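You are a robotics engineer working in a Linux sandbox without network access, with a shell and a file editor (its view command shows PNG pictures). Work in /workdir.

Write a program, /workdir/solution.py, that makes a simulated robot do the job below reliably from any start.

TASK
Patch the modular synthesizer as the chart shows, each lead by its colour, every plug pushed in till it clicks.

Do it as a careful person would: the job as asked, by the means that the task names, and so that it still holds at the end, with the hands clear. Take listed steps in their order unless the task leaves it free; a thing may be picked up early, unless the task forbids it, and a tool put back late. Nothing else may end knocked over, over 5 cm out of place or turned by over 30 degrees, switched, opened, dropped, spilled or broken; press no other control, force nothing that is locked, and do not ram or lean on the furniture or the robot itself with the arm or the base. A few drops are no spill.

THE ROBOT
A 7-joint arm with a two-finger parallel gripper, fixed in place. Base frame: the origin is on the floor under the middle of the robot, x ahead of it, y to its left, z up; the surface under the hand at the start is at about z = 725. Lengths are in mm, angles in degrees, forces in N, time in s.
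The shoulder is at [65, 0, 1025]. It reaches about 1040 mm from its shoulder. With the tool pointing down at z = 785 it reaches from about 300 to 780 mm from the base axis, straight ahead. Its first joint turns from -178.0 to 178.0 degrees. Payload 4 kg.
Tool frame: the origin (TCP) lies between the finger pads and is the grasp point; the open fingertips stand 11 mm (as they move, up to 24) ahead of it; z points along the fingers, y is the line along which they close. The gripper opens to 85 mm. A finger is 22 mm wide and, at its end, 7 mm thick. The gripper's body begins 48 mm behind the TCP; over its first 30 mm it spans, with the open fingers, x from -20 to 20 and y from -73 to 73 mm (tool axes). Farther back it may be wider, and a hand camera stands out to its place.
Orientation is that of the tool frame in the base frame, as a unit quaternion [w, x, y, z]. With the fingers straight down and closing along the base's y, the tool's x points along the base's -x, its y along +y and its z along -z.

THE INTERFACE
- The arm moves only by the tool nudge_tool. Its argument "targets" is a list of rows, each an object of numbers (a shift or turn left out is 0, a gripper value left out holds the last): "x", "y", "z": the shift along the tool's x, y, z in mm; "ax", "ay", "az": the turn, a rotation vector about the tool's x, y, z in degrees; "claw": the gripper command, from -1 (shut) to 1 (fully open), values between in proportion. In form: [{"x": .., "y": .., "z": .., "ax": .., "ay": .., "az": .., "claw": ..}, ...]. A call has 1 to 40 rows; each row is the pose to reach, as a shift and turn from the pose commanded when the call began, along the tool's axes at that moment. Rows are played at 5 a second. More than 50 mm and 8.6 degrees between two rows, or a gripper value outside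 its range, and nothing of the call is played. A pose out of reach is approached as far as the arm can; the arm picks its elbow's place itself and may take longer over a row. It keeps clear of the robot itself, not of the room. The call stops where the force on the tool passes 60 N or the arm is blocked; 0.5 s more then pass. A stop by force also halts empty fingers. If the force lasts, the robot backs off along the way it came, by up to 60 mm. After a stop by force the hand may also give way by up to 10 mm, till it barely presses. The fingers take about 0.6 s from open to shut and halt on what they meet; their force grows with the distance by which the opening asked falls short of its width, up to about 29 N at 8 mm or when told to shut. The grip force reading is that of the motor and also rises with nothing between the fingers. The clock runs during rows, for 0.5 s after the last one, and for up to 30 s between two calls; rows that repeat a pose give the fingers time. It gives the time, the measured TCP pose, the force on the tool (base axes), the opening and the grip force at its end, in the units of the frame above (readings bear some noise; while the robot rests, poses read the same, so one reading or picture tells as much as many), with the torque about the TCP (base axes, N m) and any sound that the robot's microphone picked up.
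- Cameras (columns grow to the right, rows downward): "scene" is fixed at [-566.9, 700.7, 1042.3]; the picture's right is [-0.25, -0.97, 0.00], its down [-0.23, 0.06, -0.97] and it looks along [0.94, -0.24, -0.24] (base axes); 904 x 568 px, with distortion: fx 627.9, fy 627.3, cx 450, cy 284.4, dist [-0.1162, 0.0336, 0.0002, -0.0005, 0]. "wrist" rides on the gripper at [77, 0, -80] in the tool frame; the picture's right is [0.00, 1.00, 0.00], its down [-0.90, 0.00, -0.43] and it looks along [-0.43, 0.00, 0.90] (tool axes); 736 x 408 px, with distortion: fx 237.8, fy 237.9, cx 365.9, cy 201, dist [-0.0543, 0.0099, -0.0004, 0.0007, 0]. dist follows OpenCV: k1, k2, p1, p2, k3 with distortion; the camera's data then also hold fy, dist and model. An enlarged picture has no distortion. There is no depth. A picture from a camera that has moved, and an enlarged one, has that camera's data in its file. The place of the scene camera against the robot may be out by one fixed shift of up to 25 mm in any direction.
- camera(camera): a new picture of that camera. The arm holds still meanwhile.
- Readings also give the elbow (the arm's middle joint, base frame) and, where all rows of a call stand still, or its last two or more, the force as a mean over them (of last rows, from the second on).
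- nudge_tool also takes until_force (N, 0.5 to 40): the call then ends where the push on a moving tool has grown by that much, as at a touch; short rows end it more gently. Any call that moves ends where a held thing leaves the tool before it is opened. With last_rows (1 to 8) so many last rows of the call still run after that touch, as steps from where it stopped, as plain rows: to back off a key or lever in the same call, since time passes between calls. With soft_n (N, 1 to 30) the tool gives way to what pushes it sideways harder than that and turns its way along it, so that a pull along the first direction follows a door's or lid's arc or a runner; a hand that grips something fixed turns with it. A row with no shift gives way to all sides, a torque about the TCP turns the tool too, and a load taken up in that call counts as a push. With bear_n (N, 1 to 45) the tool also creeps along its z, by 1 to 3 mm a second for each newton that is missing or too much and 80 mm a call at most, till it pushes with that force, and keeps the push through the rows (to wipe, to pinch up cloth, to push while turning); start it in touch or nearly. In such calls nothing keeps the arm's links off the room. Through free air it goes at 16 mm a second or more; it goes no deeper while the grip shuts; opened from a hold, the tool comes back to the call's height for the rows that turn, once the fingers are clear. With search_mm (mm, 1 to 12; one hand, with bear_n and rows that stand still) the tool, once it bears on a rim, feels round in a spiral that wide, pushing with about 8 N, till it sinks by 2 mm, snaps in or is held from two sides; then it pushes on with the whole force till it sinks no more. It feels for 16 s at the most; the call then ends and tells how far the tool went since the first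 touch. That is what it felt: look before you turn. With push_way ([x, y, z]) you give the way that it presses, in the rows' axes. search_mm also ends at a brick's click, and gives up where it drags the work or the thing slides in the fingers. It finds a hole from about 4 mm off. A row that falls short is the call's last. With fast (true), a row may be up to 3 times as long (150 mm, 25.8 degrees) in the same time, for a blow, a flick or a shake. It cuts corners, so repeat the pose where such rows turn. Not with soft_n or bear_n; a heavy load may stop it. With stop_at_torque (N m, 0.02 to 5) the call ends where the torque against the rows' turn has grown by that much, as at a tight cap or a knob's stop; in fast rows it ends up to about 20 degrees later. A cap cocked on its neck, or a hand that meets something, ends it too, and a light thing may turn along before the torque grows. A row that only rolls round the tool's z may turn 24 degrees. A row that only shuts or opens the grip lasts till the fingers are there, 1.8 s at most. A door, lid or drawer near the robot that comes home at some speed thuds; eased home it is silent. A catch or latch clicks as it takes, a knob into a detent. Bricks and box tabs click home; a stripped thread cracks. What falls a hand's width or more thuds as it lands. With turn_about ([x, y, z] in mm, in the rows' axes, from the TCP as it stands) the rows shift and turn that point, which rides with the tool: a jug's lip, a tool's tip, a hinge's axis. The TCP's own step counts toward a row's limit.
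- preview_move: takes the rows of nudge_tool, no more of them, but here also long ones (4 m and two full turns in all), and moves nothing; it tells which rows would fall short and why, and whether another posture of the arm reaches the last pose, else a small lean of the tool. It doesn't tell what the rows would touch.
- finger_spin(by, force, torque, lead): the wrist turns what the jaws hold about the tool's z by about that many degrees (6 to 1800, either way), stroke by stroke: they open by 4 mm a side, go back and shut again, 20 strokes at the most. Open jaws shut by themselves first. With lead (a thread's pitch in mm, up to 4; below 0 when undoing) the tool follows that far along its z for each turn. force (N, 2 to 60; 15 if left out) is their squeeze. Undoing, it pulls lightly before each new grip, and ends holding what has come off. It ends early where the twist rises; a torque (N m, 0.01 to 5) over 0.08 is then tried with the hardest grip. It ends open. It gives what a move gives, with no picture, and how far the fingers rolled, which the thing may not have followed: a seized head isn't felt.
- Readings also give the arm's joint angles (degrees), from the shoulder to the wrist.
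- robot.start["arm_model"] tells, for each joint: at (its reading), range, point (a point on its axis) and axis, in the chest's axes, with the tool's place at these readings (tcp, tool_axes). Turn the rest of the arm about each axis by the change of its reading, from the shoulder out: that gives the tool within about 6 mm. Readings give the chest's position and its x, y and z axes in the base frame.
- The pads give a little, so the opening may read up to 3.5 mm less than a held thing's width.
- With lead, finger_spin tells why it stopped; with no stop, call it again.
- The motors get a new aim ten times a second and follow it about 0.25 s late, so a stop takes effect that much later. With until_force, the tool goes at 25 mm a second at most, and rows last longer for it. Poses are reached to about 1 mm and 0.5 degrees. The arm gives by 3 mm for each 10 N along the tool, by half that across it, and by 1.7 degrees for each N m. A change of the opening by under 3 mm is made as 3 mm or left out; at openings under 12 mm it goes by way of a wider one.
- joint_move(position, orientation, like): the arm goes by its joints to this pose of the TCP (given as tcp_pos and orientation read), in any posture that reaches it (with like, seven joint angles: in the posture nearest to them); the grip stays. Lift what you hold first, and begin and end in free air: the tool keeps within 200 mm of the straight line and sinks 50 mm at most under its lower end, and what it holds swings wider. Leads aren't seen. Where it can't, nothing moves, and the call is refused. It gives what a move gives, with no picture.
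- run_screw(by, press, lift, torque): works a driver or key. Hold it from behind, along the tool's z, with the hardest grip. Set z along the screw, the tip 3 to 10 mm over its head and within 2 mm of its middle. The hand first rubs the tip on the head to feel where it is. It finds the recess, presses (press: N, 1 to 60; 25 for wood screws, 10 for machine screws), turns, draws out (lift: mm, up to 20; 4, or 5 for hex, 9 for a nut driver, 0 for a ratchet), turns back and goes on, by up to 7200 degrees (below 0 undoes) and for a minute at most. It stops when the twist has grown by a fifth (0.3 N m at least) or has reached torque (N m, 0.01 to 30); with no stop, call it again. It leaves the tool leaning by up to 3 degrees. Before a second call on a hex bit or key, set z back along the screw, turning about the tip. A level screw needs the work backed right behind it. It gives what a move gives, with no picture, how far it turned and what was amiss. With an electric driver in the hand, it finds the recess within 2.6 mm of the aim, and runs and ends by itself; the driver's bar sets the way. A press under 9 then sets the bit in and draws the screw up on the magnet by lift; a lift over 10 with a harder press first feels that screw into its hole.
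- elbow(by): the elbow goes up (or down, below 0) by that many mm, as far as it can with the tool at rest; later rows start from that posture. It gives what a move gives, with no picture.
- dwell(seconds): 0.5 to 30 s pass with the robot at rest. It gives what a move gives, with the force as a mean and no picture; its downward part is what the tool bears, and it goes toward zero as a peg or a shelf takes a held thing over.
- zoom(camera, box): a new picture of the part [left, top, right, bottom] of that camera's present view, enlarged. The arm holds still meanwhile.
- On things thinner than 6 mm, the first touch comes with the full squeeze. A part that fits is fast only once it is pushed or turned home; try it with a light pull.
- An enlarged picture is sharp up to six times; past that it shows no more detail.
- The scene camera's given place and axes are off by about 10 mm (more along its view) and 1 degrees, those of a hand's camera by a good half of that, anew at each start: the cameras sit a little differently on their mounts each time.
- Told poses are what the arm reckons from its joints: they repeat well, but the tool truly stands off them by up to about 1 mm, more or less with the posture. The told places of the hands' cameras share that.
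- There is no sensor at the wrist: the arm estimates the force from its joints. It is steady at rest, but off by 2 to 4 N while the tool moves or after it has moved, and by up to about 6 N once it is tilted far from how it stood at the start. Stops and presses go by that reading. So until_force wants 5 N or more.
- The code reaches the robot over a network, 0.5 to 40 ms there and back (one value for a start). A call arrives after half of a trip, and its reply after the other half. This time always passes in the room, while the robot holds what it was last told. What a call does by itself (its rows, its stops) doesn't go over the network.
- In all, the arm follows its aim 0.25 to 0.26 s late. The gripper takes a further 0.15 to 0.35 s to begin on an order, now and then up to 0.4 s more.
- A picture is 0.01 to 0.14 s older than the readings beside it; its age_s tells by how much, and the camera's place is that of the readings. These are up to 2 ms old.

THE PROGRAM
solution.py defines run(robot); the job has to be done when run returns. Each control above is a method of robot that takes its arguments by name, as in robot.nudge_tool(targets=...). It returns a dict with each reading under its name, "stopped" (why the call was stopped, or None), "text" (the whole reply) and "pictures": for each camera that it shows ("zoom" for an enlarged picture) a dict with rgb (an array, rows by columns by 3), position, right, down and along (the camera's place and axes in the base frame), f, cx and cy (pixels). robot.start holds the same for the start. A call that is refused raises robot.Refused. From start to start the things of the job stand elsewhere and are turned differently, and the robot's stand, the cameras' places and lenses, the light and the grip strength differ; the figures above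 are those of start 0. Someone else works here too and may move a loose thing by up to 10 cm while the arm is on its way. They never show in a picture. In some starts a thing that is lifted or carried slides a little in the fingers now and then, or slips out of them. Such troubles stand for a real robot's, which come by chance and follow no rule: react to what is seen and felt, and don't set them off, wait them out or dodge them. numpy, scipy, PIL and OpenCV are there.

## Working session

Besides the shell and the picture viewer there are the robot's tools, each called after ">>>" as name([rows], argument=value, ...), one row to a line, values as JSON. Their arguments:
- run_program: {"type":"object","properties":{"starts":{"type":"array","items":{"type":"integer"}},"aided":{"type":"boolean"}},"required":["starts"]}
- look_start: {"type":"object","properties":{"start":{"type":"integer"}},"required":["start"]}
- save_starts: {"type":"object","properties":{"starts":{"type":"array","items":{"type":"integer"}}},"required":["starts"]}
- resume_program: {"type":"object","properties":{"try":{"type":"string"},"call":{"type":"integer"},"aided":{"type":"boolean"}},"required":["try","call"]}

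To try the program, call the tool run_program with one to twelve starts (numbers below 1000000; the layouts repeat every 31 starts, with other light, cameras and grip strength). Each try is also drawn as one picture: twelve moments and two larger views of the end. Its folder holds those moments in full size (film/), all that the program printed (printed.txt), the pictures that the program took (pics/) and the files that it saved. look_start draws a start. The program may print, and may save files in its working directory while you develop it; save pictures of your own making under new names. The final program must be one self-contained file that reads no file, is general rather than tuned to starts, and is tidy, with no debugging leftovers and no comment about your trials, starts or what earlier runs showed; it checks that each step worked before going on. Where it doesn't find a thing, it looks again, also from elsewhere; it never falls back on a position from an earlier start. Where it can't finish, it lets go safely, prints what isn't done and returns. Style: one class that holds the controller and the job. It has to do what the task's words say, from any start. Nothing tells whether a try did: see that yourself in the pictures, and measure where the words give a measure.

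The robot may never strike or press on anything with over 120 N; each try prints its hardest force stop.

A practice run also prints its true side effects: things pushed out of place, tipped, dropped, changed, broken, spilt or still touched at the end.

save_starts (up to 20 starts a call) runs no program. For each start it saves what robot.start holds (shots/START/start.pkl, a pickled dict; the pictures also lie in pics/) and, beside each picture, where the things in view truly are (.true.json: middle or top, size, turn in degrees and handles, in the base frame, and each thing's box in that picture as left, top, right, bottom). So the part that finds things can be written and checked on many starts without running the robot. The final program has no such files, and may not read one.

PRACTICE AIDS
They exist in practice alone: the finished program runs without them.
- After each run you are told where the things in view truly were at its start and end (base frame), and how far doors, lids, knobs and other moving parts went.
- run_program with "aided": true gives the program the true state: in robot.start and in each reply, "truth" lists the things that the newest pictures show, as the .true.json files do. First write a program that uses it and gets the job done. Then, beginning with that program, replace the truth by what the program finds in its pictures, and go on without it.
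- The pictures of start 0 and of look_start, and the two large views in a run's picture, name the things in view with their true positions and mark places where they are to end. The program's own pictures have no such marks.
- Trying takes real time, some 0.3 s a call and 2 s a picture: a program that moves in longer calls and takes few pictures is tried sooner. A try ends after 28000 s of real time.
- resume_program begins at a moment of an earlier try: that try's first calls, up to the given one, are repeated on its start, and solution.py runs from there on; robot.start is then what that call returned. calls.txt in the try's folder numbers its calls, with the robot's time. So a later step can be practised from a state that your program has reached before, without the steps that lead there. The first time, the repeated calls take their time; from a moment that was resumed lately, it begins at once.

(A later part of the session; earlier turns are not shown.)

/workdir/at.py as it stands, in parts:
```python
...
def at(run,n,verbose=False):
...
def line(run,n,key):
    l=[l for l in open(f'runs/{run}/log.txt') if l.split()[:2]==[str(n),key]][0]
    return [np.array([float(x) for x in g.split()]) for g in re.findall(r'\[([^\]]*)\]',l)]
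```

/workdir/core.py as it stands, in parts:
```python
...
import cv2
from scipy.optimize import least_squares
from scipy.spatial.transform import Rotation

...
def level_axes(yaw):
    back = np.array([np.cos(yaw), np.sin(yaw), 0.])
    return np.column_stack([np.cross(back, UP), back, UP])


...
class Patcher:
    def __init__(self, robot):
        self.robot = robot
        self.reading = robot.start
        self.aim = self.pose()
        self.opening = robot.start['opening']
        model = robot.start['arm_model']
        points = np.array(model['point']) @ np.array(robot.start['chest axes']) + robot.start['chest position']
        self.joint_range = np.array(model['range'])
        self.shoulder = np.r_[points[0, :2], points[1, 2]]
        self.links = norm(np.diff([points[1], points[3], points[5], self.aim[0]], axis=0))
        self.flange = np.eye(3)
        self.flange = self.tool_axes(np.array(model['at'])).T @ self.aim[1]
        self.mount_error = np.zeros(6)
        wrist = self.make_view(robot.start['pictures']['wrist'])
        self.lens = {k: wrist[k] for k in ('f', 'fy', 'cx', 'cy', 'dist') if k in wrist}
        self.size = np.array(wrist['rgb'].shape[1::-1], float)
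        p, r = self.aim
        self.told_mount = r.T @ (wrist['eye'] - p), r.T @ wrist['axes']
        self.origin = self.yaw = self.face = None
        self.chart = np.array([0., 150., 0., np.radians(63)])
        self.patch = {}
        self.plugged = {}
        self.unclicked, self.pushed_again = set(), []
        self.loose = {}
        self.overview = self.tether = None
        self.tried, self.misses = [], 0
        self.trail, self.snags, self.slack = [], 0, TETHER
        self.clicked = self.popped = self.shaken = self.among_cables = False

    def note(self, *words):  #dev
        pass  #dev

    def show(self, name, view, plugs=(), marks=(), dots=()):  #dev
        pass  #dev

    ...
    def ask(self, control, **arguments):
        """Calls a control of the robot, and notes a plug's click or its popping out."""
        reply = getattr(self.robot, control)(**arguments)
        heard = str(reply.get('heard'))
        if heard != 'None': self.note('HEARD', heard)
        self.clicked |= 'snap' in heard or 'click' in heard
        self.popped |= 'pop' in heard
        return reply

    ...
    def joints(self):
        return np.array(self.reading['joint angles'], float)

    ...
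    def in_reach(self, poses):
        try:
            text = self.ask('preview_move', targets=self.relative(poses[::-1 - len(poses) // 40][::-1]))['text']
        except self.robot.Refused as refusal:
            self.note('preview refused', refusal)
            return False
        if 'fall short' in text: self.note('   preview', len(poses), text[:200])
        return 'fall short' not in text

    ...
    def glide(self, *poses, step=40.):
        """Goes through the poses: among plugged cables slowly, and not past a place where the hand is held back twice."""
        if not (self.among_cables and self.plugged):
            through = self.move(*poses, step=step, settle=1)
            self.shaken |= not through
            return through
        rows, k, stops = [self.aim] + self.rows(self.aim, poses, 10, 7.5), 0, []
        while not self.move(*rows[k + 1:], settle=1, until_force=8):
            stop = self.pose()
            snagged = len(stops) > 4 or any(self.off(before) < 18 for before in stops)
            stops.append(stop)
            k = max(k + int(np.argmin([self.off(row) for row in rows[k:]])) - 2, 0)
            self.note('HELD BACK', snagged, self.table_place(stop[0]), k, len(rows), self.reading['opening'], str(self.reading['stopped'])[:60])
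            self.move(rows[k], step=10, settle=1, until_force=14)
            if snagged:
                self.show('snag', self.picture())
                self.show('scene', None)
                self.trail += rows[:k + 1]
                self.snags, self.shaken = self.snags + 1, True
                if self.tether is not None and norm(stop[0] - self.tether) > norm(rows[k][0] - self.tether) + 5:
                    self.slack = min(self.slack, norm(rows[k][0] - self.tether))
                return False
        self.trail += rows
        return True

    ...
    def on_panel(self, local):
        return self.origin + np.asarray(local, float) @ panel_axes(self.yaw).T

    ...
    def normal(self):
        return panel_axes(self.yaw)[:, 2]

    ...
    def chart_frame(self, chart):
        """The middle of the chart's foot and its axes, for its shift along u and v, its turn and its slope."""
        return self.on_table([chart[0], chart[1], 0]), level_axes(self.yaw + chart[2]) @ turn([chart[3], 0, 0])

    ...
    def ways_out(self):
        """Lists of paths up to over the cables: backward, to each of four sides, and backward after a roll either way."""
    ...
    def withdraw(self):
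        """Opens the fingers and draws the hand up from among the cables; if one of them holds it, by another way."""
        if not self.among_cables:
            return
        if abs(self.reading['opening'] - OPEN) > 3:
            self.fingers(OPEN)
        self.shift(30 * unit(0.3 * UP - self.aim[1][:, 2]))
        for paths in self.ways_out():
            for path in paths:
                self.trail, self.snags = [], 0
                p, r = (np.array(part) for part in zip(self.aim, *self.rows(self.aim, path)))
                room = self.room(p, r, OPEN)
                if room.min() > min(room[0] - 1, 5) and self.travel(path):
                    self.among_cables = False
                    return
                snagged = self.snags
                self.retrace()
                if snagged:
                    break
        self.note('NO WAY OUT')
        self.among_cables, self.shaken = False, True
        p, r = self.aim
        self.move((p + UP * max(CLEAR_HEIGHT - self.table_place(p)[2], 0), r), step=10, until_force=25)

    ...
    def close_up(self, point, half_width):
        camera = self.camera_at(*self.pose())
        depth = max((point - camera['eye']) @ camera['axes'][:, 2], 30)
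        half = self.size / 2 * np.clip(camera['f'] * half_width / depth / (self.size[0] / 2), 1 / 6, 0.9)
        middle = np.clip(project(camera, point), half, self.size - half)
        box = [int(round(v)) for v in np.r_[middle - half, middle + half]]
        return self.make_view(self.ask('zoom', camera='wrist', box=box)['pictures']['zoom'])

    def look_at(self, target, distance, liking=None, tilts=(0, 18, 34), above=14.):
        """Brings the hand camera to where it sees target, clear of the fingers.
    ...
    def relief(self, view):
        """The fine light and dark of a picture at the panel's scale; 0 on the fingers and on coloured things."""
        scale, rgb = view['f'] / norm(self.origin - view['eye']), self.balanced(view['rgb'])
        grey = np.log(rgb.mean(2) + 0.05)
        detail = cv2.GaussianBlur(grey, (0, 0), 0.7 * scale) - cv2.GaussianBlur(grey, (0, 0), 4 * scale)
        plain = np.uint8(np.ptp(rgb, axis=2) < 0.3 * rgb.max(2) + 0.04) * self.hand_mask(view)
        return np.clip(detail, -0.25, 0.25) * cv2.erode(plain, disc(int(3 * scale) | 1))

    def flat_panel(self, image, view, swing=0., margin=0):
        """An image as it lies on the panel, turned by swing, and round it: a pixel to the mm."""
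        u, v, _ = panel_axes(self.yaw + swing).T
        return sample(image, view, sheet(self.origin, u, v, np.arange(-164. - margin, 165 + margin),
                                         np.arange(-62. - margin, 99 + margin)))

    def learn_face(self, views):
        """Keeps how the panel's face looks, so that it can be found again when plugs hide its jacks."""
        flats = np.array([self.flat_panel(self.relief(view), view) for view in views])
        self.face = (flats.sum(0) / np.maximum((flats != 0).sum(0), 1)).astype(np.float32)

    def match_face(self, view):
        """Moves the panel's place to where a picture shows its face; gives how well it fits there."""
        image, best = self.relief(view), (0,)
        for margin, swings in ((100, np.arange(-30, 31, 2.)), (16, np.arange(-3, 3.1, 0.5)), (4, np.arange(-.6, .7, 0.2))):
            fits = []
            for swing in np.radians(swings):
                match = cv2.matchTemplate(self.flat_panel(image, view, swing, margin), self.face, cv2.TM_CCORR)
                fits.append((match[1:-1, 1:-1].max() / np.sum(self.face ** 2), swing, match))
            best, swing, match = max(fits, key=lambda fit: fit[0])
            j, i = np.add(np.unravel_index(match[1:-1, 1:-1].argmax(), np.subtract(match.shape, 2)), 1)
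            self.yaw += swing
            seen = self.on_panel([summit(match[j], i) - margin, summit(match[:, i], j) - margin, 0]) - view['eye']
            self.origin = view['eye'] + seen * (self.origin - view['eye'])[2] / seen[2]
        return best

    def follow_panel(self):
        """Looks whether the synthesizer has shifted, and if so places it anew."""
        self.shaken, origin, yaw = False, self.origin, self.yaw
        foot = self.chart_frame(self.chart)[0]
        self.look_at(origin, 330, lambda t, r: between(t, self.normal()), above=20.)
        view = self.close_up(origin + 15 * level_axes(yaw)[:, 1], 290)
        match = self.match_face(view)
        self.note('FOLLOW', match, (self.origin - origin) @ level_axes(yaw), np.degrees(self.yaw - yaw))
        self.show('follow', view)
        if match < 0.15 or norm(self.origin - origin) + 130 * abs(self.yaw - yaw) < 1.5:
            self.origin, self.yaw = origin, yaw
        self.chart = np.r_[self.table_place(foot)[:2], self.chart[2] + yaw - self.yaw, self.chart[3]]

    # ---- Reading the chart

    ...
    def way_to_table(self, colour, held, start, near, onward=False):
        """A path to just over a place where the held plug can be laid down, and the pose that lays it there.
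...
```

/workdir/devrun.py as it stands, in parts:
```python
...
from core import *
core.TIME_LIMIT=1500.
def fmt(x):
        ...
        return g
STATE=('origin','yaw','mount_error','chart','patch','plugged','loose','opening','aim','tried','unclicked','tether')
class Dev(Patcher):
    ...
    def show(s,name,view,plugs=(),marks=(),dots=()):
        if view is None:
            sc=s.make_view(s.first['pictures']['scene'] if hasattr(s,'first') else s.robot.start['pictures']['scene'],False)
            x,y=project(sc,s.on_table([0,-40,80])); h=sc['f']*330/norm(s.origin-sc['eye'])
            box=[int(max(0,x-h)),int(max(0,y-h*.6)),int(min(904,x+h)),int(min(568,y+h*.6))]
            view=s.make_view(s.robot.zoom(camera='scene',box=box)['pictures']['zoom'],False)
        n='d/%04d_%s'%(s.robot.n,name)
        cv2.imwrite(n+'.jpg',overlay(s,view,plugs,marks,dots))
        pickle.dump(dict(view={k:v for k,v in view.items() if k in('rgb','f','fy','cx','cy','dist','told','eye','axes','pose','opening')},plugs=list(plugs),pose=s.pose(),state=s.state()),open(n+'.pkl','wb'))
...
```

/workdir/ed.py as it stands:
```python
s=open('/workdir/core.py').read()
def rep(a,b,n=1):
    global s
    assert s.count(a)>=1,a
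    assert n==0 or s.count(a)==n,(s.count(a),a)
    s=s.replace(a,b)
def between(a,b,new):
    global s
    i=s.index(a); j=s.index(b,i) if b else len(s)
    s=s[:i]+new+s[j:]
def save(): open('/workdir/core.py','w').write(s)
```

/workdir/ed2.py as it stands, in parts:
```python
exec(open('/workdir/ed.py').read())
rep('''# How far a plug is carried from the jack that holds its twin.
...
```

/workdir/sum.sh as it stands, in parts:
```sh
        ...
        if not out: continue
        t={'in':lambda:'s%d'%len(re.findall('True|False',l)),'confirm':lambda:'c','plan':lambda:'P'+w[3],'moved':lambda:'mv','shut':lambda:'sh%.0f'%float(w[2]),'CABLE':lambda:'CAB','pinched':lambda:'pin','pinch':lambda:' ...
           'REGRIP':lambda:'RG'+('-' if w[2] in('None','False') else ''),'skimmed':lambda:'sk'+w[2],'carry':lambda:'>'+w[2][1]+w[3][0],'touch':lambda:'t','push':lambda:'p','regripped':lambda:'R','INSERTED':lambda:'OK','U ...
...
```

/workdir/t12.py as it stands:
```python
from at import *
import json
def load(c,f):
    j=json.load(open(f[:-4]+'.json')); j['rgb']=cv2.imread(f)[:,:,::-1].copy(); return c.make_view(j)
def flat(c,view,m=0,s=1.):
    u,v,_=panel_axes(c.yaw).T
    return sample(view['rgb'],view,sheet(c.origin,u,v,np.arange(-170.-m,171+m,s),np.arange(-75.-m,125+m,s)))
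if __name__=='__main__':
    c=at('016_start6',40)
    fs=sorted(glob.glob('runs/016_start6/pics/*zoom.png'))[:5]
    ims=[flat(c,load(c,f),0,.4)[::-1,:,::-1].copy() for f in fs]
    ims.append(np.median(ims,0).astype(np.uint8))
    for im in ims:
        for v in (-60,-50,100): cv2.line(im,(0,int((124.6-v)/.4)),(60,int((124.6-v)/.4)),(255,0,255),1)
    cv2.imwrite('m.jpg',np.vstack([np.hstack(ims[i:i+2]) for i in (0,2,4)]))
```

```bash
cd /workdir; python - <<'EOF'
exec(open('/workdir/ed.py').read())
between('''        for margin, swings in ((100''','''                match = cv2.matchTemplate(self.flat''','''        for margin, reach, step in ((110, 30, 1.5), (16, 3, 0.5), (110, 0.5, 0.5), (4, 0.6, 0.2)):
            fits = []
            for swing in np.radians(np.arange(-reach, reach + 0.1, step)):
''')
rep("        image, best = self.relief(view), (0,)\n","        image = self.relief(view)\n")
save()
EOF
python t13.py 016_start4 016_start5 016_start14 016_start21 016_start10 | sed 's/np.float64//g'
```

```text
016_start4 0997_inspect.pkl [(0.43, [0.7, 0.5], (-0.2)), (0.43, [0.8, 0.5], (-0.0)), (0.43, [0.7, 0.5], (-0.1)), (0.42, [0.8, 0.5], (-0.1))]
016_start4 1000_inspect.pkl [(0.52, [-0.0, -0.4], (0.0)), (0.52, [0.0, -0.4], (0.0)), (0.52, [0.0, -0.4], (0.1)), (0.52, [-0.1, -0.4], (-0.1))]
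016_start4 1003_inspect.pkl [(0.46, [-0.7, -0.3], (0.0)), (0.47, [-0.7, -0.3], (-0.1)), (0.47, [-0.7, -0.2], (-0.1)), (0.47, [-0.7, -0.3], (-0.1))]
016_start4 1008_inspect.pkl [(0.59, [-0.6, -0.7], (0.0)), (0.59, [-0.6, -0.7], (-0.1)), (0.59, [-0.6, -0.7], (0.0)), (0.59, [-0.6, -0.7], (-0.1))]
016_start5 0681_inspect.pkl [(0.45, [-0.1, 0.7], (0.0)), (0.45, [-0.1, 0.7], (-0.1)), (0.44, [-0.1, 0.7], (0.0)), (0.44, [-0.1, 0.7], (-0.1))]
016_start5 0684_inspect.pkl [(0.53, [0.1, 0.2], (0.0)), (0.53, [0.1, 0.2], (0.0)), (0.52, [0.2, 0.2], (0.1)), (0.52, [0.2, 0.2], (0.1))]
016_start5 0687_inspect.pkl [(0.47, [0.6, -0.4], (0.0)), (0.47, [0.5, -0.4], (-0.0)), (0.47, [0.6, -0.4], (-0.0)), (0.47, [0.5, -0.4], (-0.1))]
016_start5 0691_inspect.pkl [(0.57, [-0.3, -0.7], (0.0)), (0.57, [-0.3, -0.7], (0.1)), (0.56, [-0.3, -0.7], (0.1)), (0.55, [-0.3, -0.7], (-0.0))]
016_start14 0924_inspect.pkl [(0.5, [-0.4, -0.1], (0.0)), (0.51, [-0.4, -0.2], (-0.1)), (0.51, [-0.5, -0.2], (-0.2)), (0.5, [-0.4, -0.2], (-0.1))]
016_start14 0927_inspect.pkl [(0.53, [0.2, 0.0], (0.0)), (0.53, [0.3, 0.1], (0.1)), (0.53, [0.3, 0.1], (0.1)), (0.52, [0.2, 0.0], (-0.0))]
016_start14 0930_inspect.pkl [(0.48, [0.3, 0.3], (0.0)), (0.48, [0.2, 0.3], (-0.0)), (0.49, [0.3, 0.3], (-0.0)), (0.48, [0.3, 0.3], (-0.0))]
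016_start14 0934_inspect.pkl [(0.57, [-0.2, -0.7], (0.0)), (0.57, [-0.2, -0.7], (0.1)), (0.56, [-0.2, -0.7], (0.1)), (0.56, [-0.2, -0.7], (0.1))]
016_start21 0867_inspect.pkl [(0.47, [0.1, -0.1], (0.0)), (0.47, [0.1, -0.1], (-0.0)), (0.47, [0.1, -0.1], (-0.1)), (0.46, [0.1, -0.1], (-0.1))]
016_start21 0870_inspect.pkl [(0.53, [-0.1, 0.2], (0.0)), (0.53, [-0.1, 0.2], (0.1)), (0.53, [-0.1, 0.2], (0.0)), (0.53, [-0.1, 0.2], (0.0))]
016_start21 0873_inspect.pkl [(0.46, [-0.1, 0.3], (0.0)), (0.46, [-0.1, 0.3], (0.1)), (0.46, [-0.1, 0.3], (0.1)), (0.46, [-0.1, 0.3], (-0.1))]
016_start21 0877_inspect.pkl [(0.55, [-0.1, -0.7], (0.0)), (0.55, [-0.1, -0.7], (0.0)), (0.55, [-0.1, -0.7], (0.0)), (0.55, [-0.1, -0.7], (0.0))]
016_start10 1248_inspect.pkl [(0.07, [201.9, -32.7], (-31.9)), (0.07, [129.2, -22.5], (-31.9)), (0.06, [121.9, -43.7], (-33.5)), (0.07, [135.0, -10.3], (-33.5))]
016_start10 1251_inspect.pkl [(0.03, [162.1, -66.4], (21.4)), (0.01, [222.5, -63.7], (29.1)), (0.06, [99.2, -70.8], (19.8)), (0.06, [99.2, -70.8], (19.8))]
016_start10 1254_inspect.pkl [(0.04, [-12.6, 34.3], (-1.8)), (0.04, [-12.6, 34.4], (-1.7)), (0.04, [-12.7, 34.3], (-1.8)), (0.04, [-12.6, 34.3], (-1.8))]
016_start10 1258_inspect.pkl [(0.12, [-32.3, -52.1], (-1.8)), (0.12, [-32.3, -52.1], (-1.8)), (0.12, [-32.3, -52.1], (-1.8)), (0.12, [-23.2, 173.5], (-1.9))]
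```

View /workdir/m.jpg

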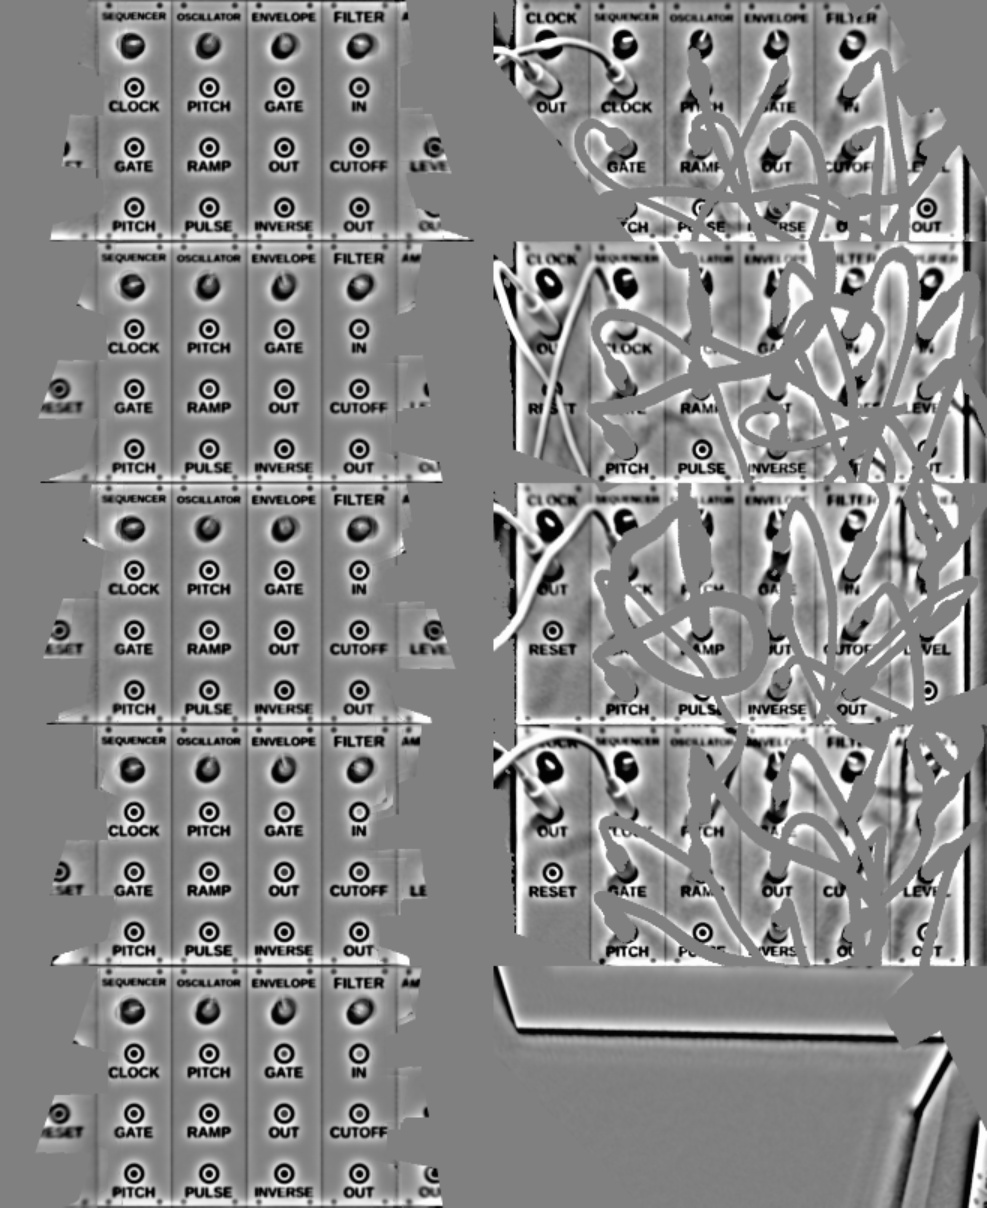

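```bash
cd /workdir; python - <<'EOF'
exec(open('/workdir/ed.py').read())
rep('''        self.look_at(origin, 330, lambda t, r: between(t, self.normal()), above=20.)
        view = self.close_up(origin + 15 * level_axes(yaw)[:, 1], 290)
''','''        view = self.view_panel()
''')
rep('''    def learn_face(self, views):
        """Keeps how the panel's face looks, so that it can be found again when plugs hide its jacks."""
        flats = np.array([self.flat_panel(self.relief(view), view) for view in views])
''','''    def view_panel(self):
        across = level_axes(self.yaw)[:, 0]
        self.look_at(self.origin, 330, lambda t, r: between(t, self.normal()) + 30 * np.abs(r[..., 0] @ across), above=20.)
        return self.close_up(self.on_panel([0, 15, 0]), 290)

    def learn_face(self, views):
        """Keeps how the panel's face looks, so that it can be found again when plugs hide its jacks."""
        flats = np.array([self.flat_panel(self.relief(view), view) for view in views + [self.view_panel()]])
''')
save()
s=open('devrun.py').read()
s=s.replace("TIME_LIMIT=1500.","TIME_LIMIT=2000.").replace("'unclicked','tether')","'unclicked','tether','face','slack','among_cables','pushed_again','trail','snags')")
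open('devrun.py','w').write(s)
s=open('sum.sh').read()
s=s.replace("'pinched':lambda:'pin','pinch':lambda:'nopin',","'pinched':lambda:'pin%.0f'%float(w[2]),'HELD':lambda:'SNAG' if w[3]=='True' else 'h','FOLLOW':lambda:'F(%s)'%' '.join(w[2:]).replace(' 0.00]',']').replace(' 0.0]',']'),'NO':lambda:'NOWAY','no':lambda:'noon','seat':lambda:'I',")
open('sum.sh','w').write(s)
EOF
cat > build.py <<'EOF'
import re,ast,sys
out=[]
for l in open('/workdir/core.py').read().split('\n'):
    t=l.strip()
    if t.endswith('#dev') or t.startswith(('self.note(','self.show(')) or re.match(r'(if|for) .*: self\.note\(',t): continue
    out.append(l.replace(' as refusal:',':'))
s=re.sub(r'\n\n\n+    (def|#)',r'\n\n    \1','\n'.join(out))
assert 'self.note' not in s and 'self.show' not in s
tree=ast.parse(s)
for f in ast.walk(tree):
    if isinstance(f,ast.FunctionDef):
        st={n.id for n in ast.walk(f) if isinstance(n,ast.Name) and isinstance(n.ctx,ast.Store)}|{a.arg for a in f.args.args}
        ld={n.id for n in ast.walk(f) if isinstance(n,ast.Name) and isinstance(n.ctx,ast.Load)}
        if st-ld-{'_','self'}: print('unused in',f.name,st-ld-{'_','self'})
import builtins
top={n.id for x in tree.body if isinstance(x,ast.Assign) for n in ast.walk(x) if isinstance(n,ast.Name)}|{x.name for x in tree.body if hasattr(x,'name')}|{'np','cv2','least_squares','Rotation'}|set(dir(builtins))
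cls=[x for x in tree.body if isinstance(x,ast.ClassDef)][0]
for f in cls.body+[x for x in tree.body if isinstance(x,ast.FunctionDef)]:
    st={n.id for n in ast.walk(f) if isinstance(n,ast.Name) and isinstance(n.ctx,ast.Store)}|{a.arg for n in ast.walk(f) if isinstance(n,ast.arguments) for a in n.args+[n.vararg,n.kwarg] if a}|{n.name for n in ast.walk(f) if isinstance(n,ast.FunctionDef)}
    ld={n.id for n in ast.walk(f) if isinstance(n,ast.Name) and isinstance(n.ctx,ast.Load)}
    if ld-st-top: print('UNDEFINED in',f.name,ld-st-top)
attrs=[n for n in ast.walk(cls) if isinstance(n,ast.Attribute) and isinstance(n.value,ast.Name) and n.value.id=='self']
meth={f.name:f for f in cls.body if isinstance(f,ast.FunctionDef)}
defd={n.attr for n in attrs if isinstance(n.ctx,ast.Store)}|set(meth); used={n.attr for n in attrs if isinstance(n.ctx,ast.Load)}
print('undefined attrs',used-defd,'unused',defd-used-{'__init__','run'})
for n in ast.walk(cls):
    if isinstance(n,ast.Call) and isinstance(n.func,ast.Attribute) and isinstance(n.func.value,ast.Name) and n.func.value.id=='self' and n.func.attr in meth:
        a=meth[n.func.attr].args; names=[x.arg for x in a.args if x.arg!='self']
        if any(isinstance(x,ast.Starred) for x in n.args): continue
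        given=len(n.args)+sum(k.arg in names for k in n.keywords)
        if given<len(names)-len(a.defaults) or (len(n.args)>len(names) and not a.vararg) or (not a.kwarg and any(k.arg not in names+[x.arg for x in a.kwonlyargs] for k in n.keywords)): print('BAD CALL',n.lineno,n.func.attr)
print('lines',s.count('\n'),'long',sum(len(l)>120 for l in s.split('\n')))
open(sys.argv[1] if len(sys.argv)>1 else '/workdir/final.py','w').write(s)
EOF
python build.py
cat > t14.py <<'EOF'
from at import *
import time
for run,n in (('016_start4',345),('016_start4',540),('016_start14',482),('016_start14',610),('016_start21',300)):
    L=[l for l in open(f'runs/{run}/log.txt') if l.split()[1:2]==['held'] and int(l.split()[0])>=n-5][0]
    n=int(L.split()[0]); c=at(run,n,True); print(L[:150])
    tip=line(run,n,'held')[0]; a=np.radians(float(L.split('angle')[1].split()[0])); way=np.array([np.sin(a),0,np.cos(a)])
    t=time.time(); w=c.way_to_table(c.colour,(tip-26*way,way,1),c.aim,c.joints(),True); print(w is not None,time.time()-t)
    print([[len(p) for p in ps] for ps in c.ways_out()])
EOF
python t14.py
```

```text
unused in clearance {'v'}
unused in way_to_table {'cost'}
unused in go_over {'cost'}
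unused in go_over_jack {'cost'}
UNDEFINED in move {'settle', 'swing', 'step'}
UNDEFINED in glide {'step'}
undefined attrs set() unused set()
lines 1957 long 28
351 held 0.64 tip [26.7 0.2 19.1] angle 90.08 0.33 was [26.5 0.0 19.1] 89.84

   to table 51.70 [192.6 -100.3 26.1] [-0.97 0.22 -0.00] True
True 1.493504524230957
[[1, 1, 1, 2, 2], [2], [2], [2], [2], [2, 2, 2, 3, 3], [2, 2, 2, 3, 3]]
542 held 0.61 tip [26.7 0.2 19.9] angle 90.37 0.26 was [26.5 0.0 19.8] 90.04

   to table 76.93 [287.8 49.4 27.1] [-0.04 1.00 -0.00] True
True 3.221992015838623
[[1, 1, 1, 2, 2], [2], [2], [2], [2], [2, 2, 2, 3, 3], [2, 2, 2, 3, 3]]
487 held 0.67 tip [25.7 0.3 27.6] angle 75.04 0.11 was [25.6 0.0 27.6] 75.09

   to table 90.40 [197.7 -98.1 27.0] [-0.93 -0.36 -0.00] True
True 1.4899201393127441
[[1, 1, 1, 2, 2], [2], [2], [2], [2], [2, 2, 2, 3, 3], [2, 2, 2, 3, 3]]
614 held 0.61 tip [26.6 0.3 18.4] angle 90.32 -0.02 was [26.5 0.0 18.5] 90.05

   to table 74.38 [192.5 -100.2 25.5] [-0.99 -0.11 -0.00] True
True 2.4162490367889404
[[1, 1, 1, 2, 2], [2], [2], [2], [2], [2, 2, 2, 3, 3], [2, 2, 2, 3, 3]]
301 held 0.64 tip [26.5 0.3 19.9] angle 90.09 0.17 was [26.3 0.0 19.8] 89.91

   to table 63.20 [224.1 74.5 26.9] [-0.68 0.73 0.00] True
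True 1.4535505771636963
[[1, 1, 1, 2, 2], [2], [2], [2], [2], [2, 2, 2, 3, 3], [2, 2, 2, 3, 3]]
```

```bash
cd /workdir; python - <<'EOF'
exec(open('/workdir/ed.py').read())
rep('''        self.shaken, origin, yaw = False, self.origin, self.yaw
        foot = self.chart_frame(self.chart)[0]
''','''        origin, yaw, foot = self.origin, self.yaw, self.chart_frame(self.chart)[0]
''')
rep('''self.chart[2] + yaw - self.yaw, self.chart[3]]
''','''self.chart[2] + yaw - self.yaw, self.chart[3]]
        self.shaken = False
''')
rep("self.among_cables, self.shaken = False, True","self.among_cables, self.shaken, self.snags = False, True, 0")
save()
s=open('devrun.py').read()
s=s.replace("s.robot.zoom(camera='scene',box=box)","s.ask('zoom',camera='scene',box=box)")
open('devrun.py','w').write(s)
s=open('build.py').read()
s=s.replace("n.args+[n.vararg,n.kwarg]","n.args+n.kwonlyargs+[n.vararg,n.kwarg]")
open('build.py','w').write(s)
EOF
python build.py; cat solution.py; df -h /workdir | tail -1; du -sh runs
```

```text
unused in clearance {'v'}
unused in way_to_table {'cost'}
unused in go_over {'cost'}
unused in go_over_jack {'cost'}
undefined attrs set() unused set()
lines 1957 long 28
import sys
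sys.path.insert(0,'/workdir')
from devrun import run
/dev/vda        252G   13G   69G  16% /
11G	runs
```

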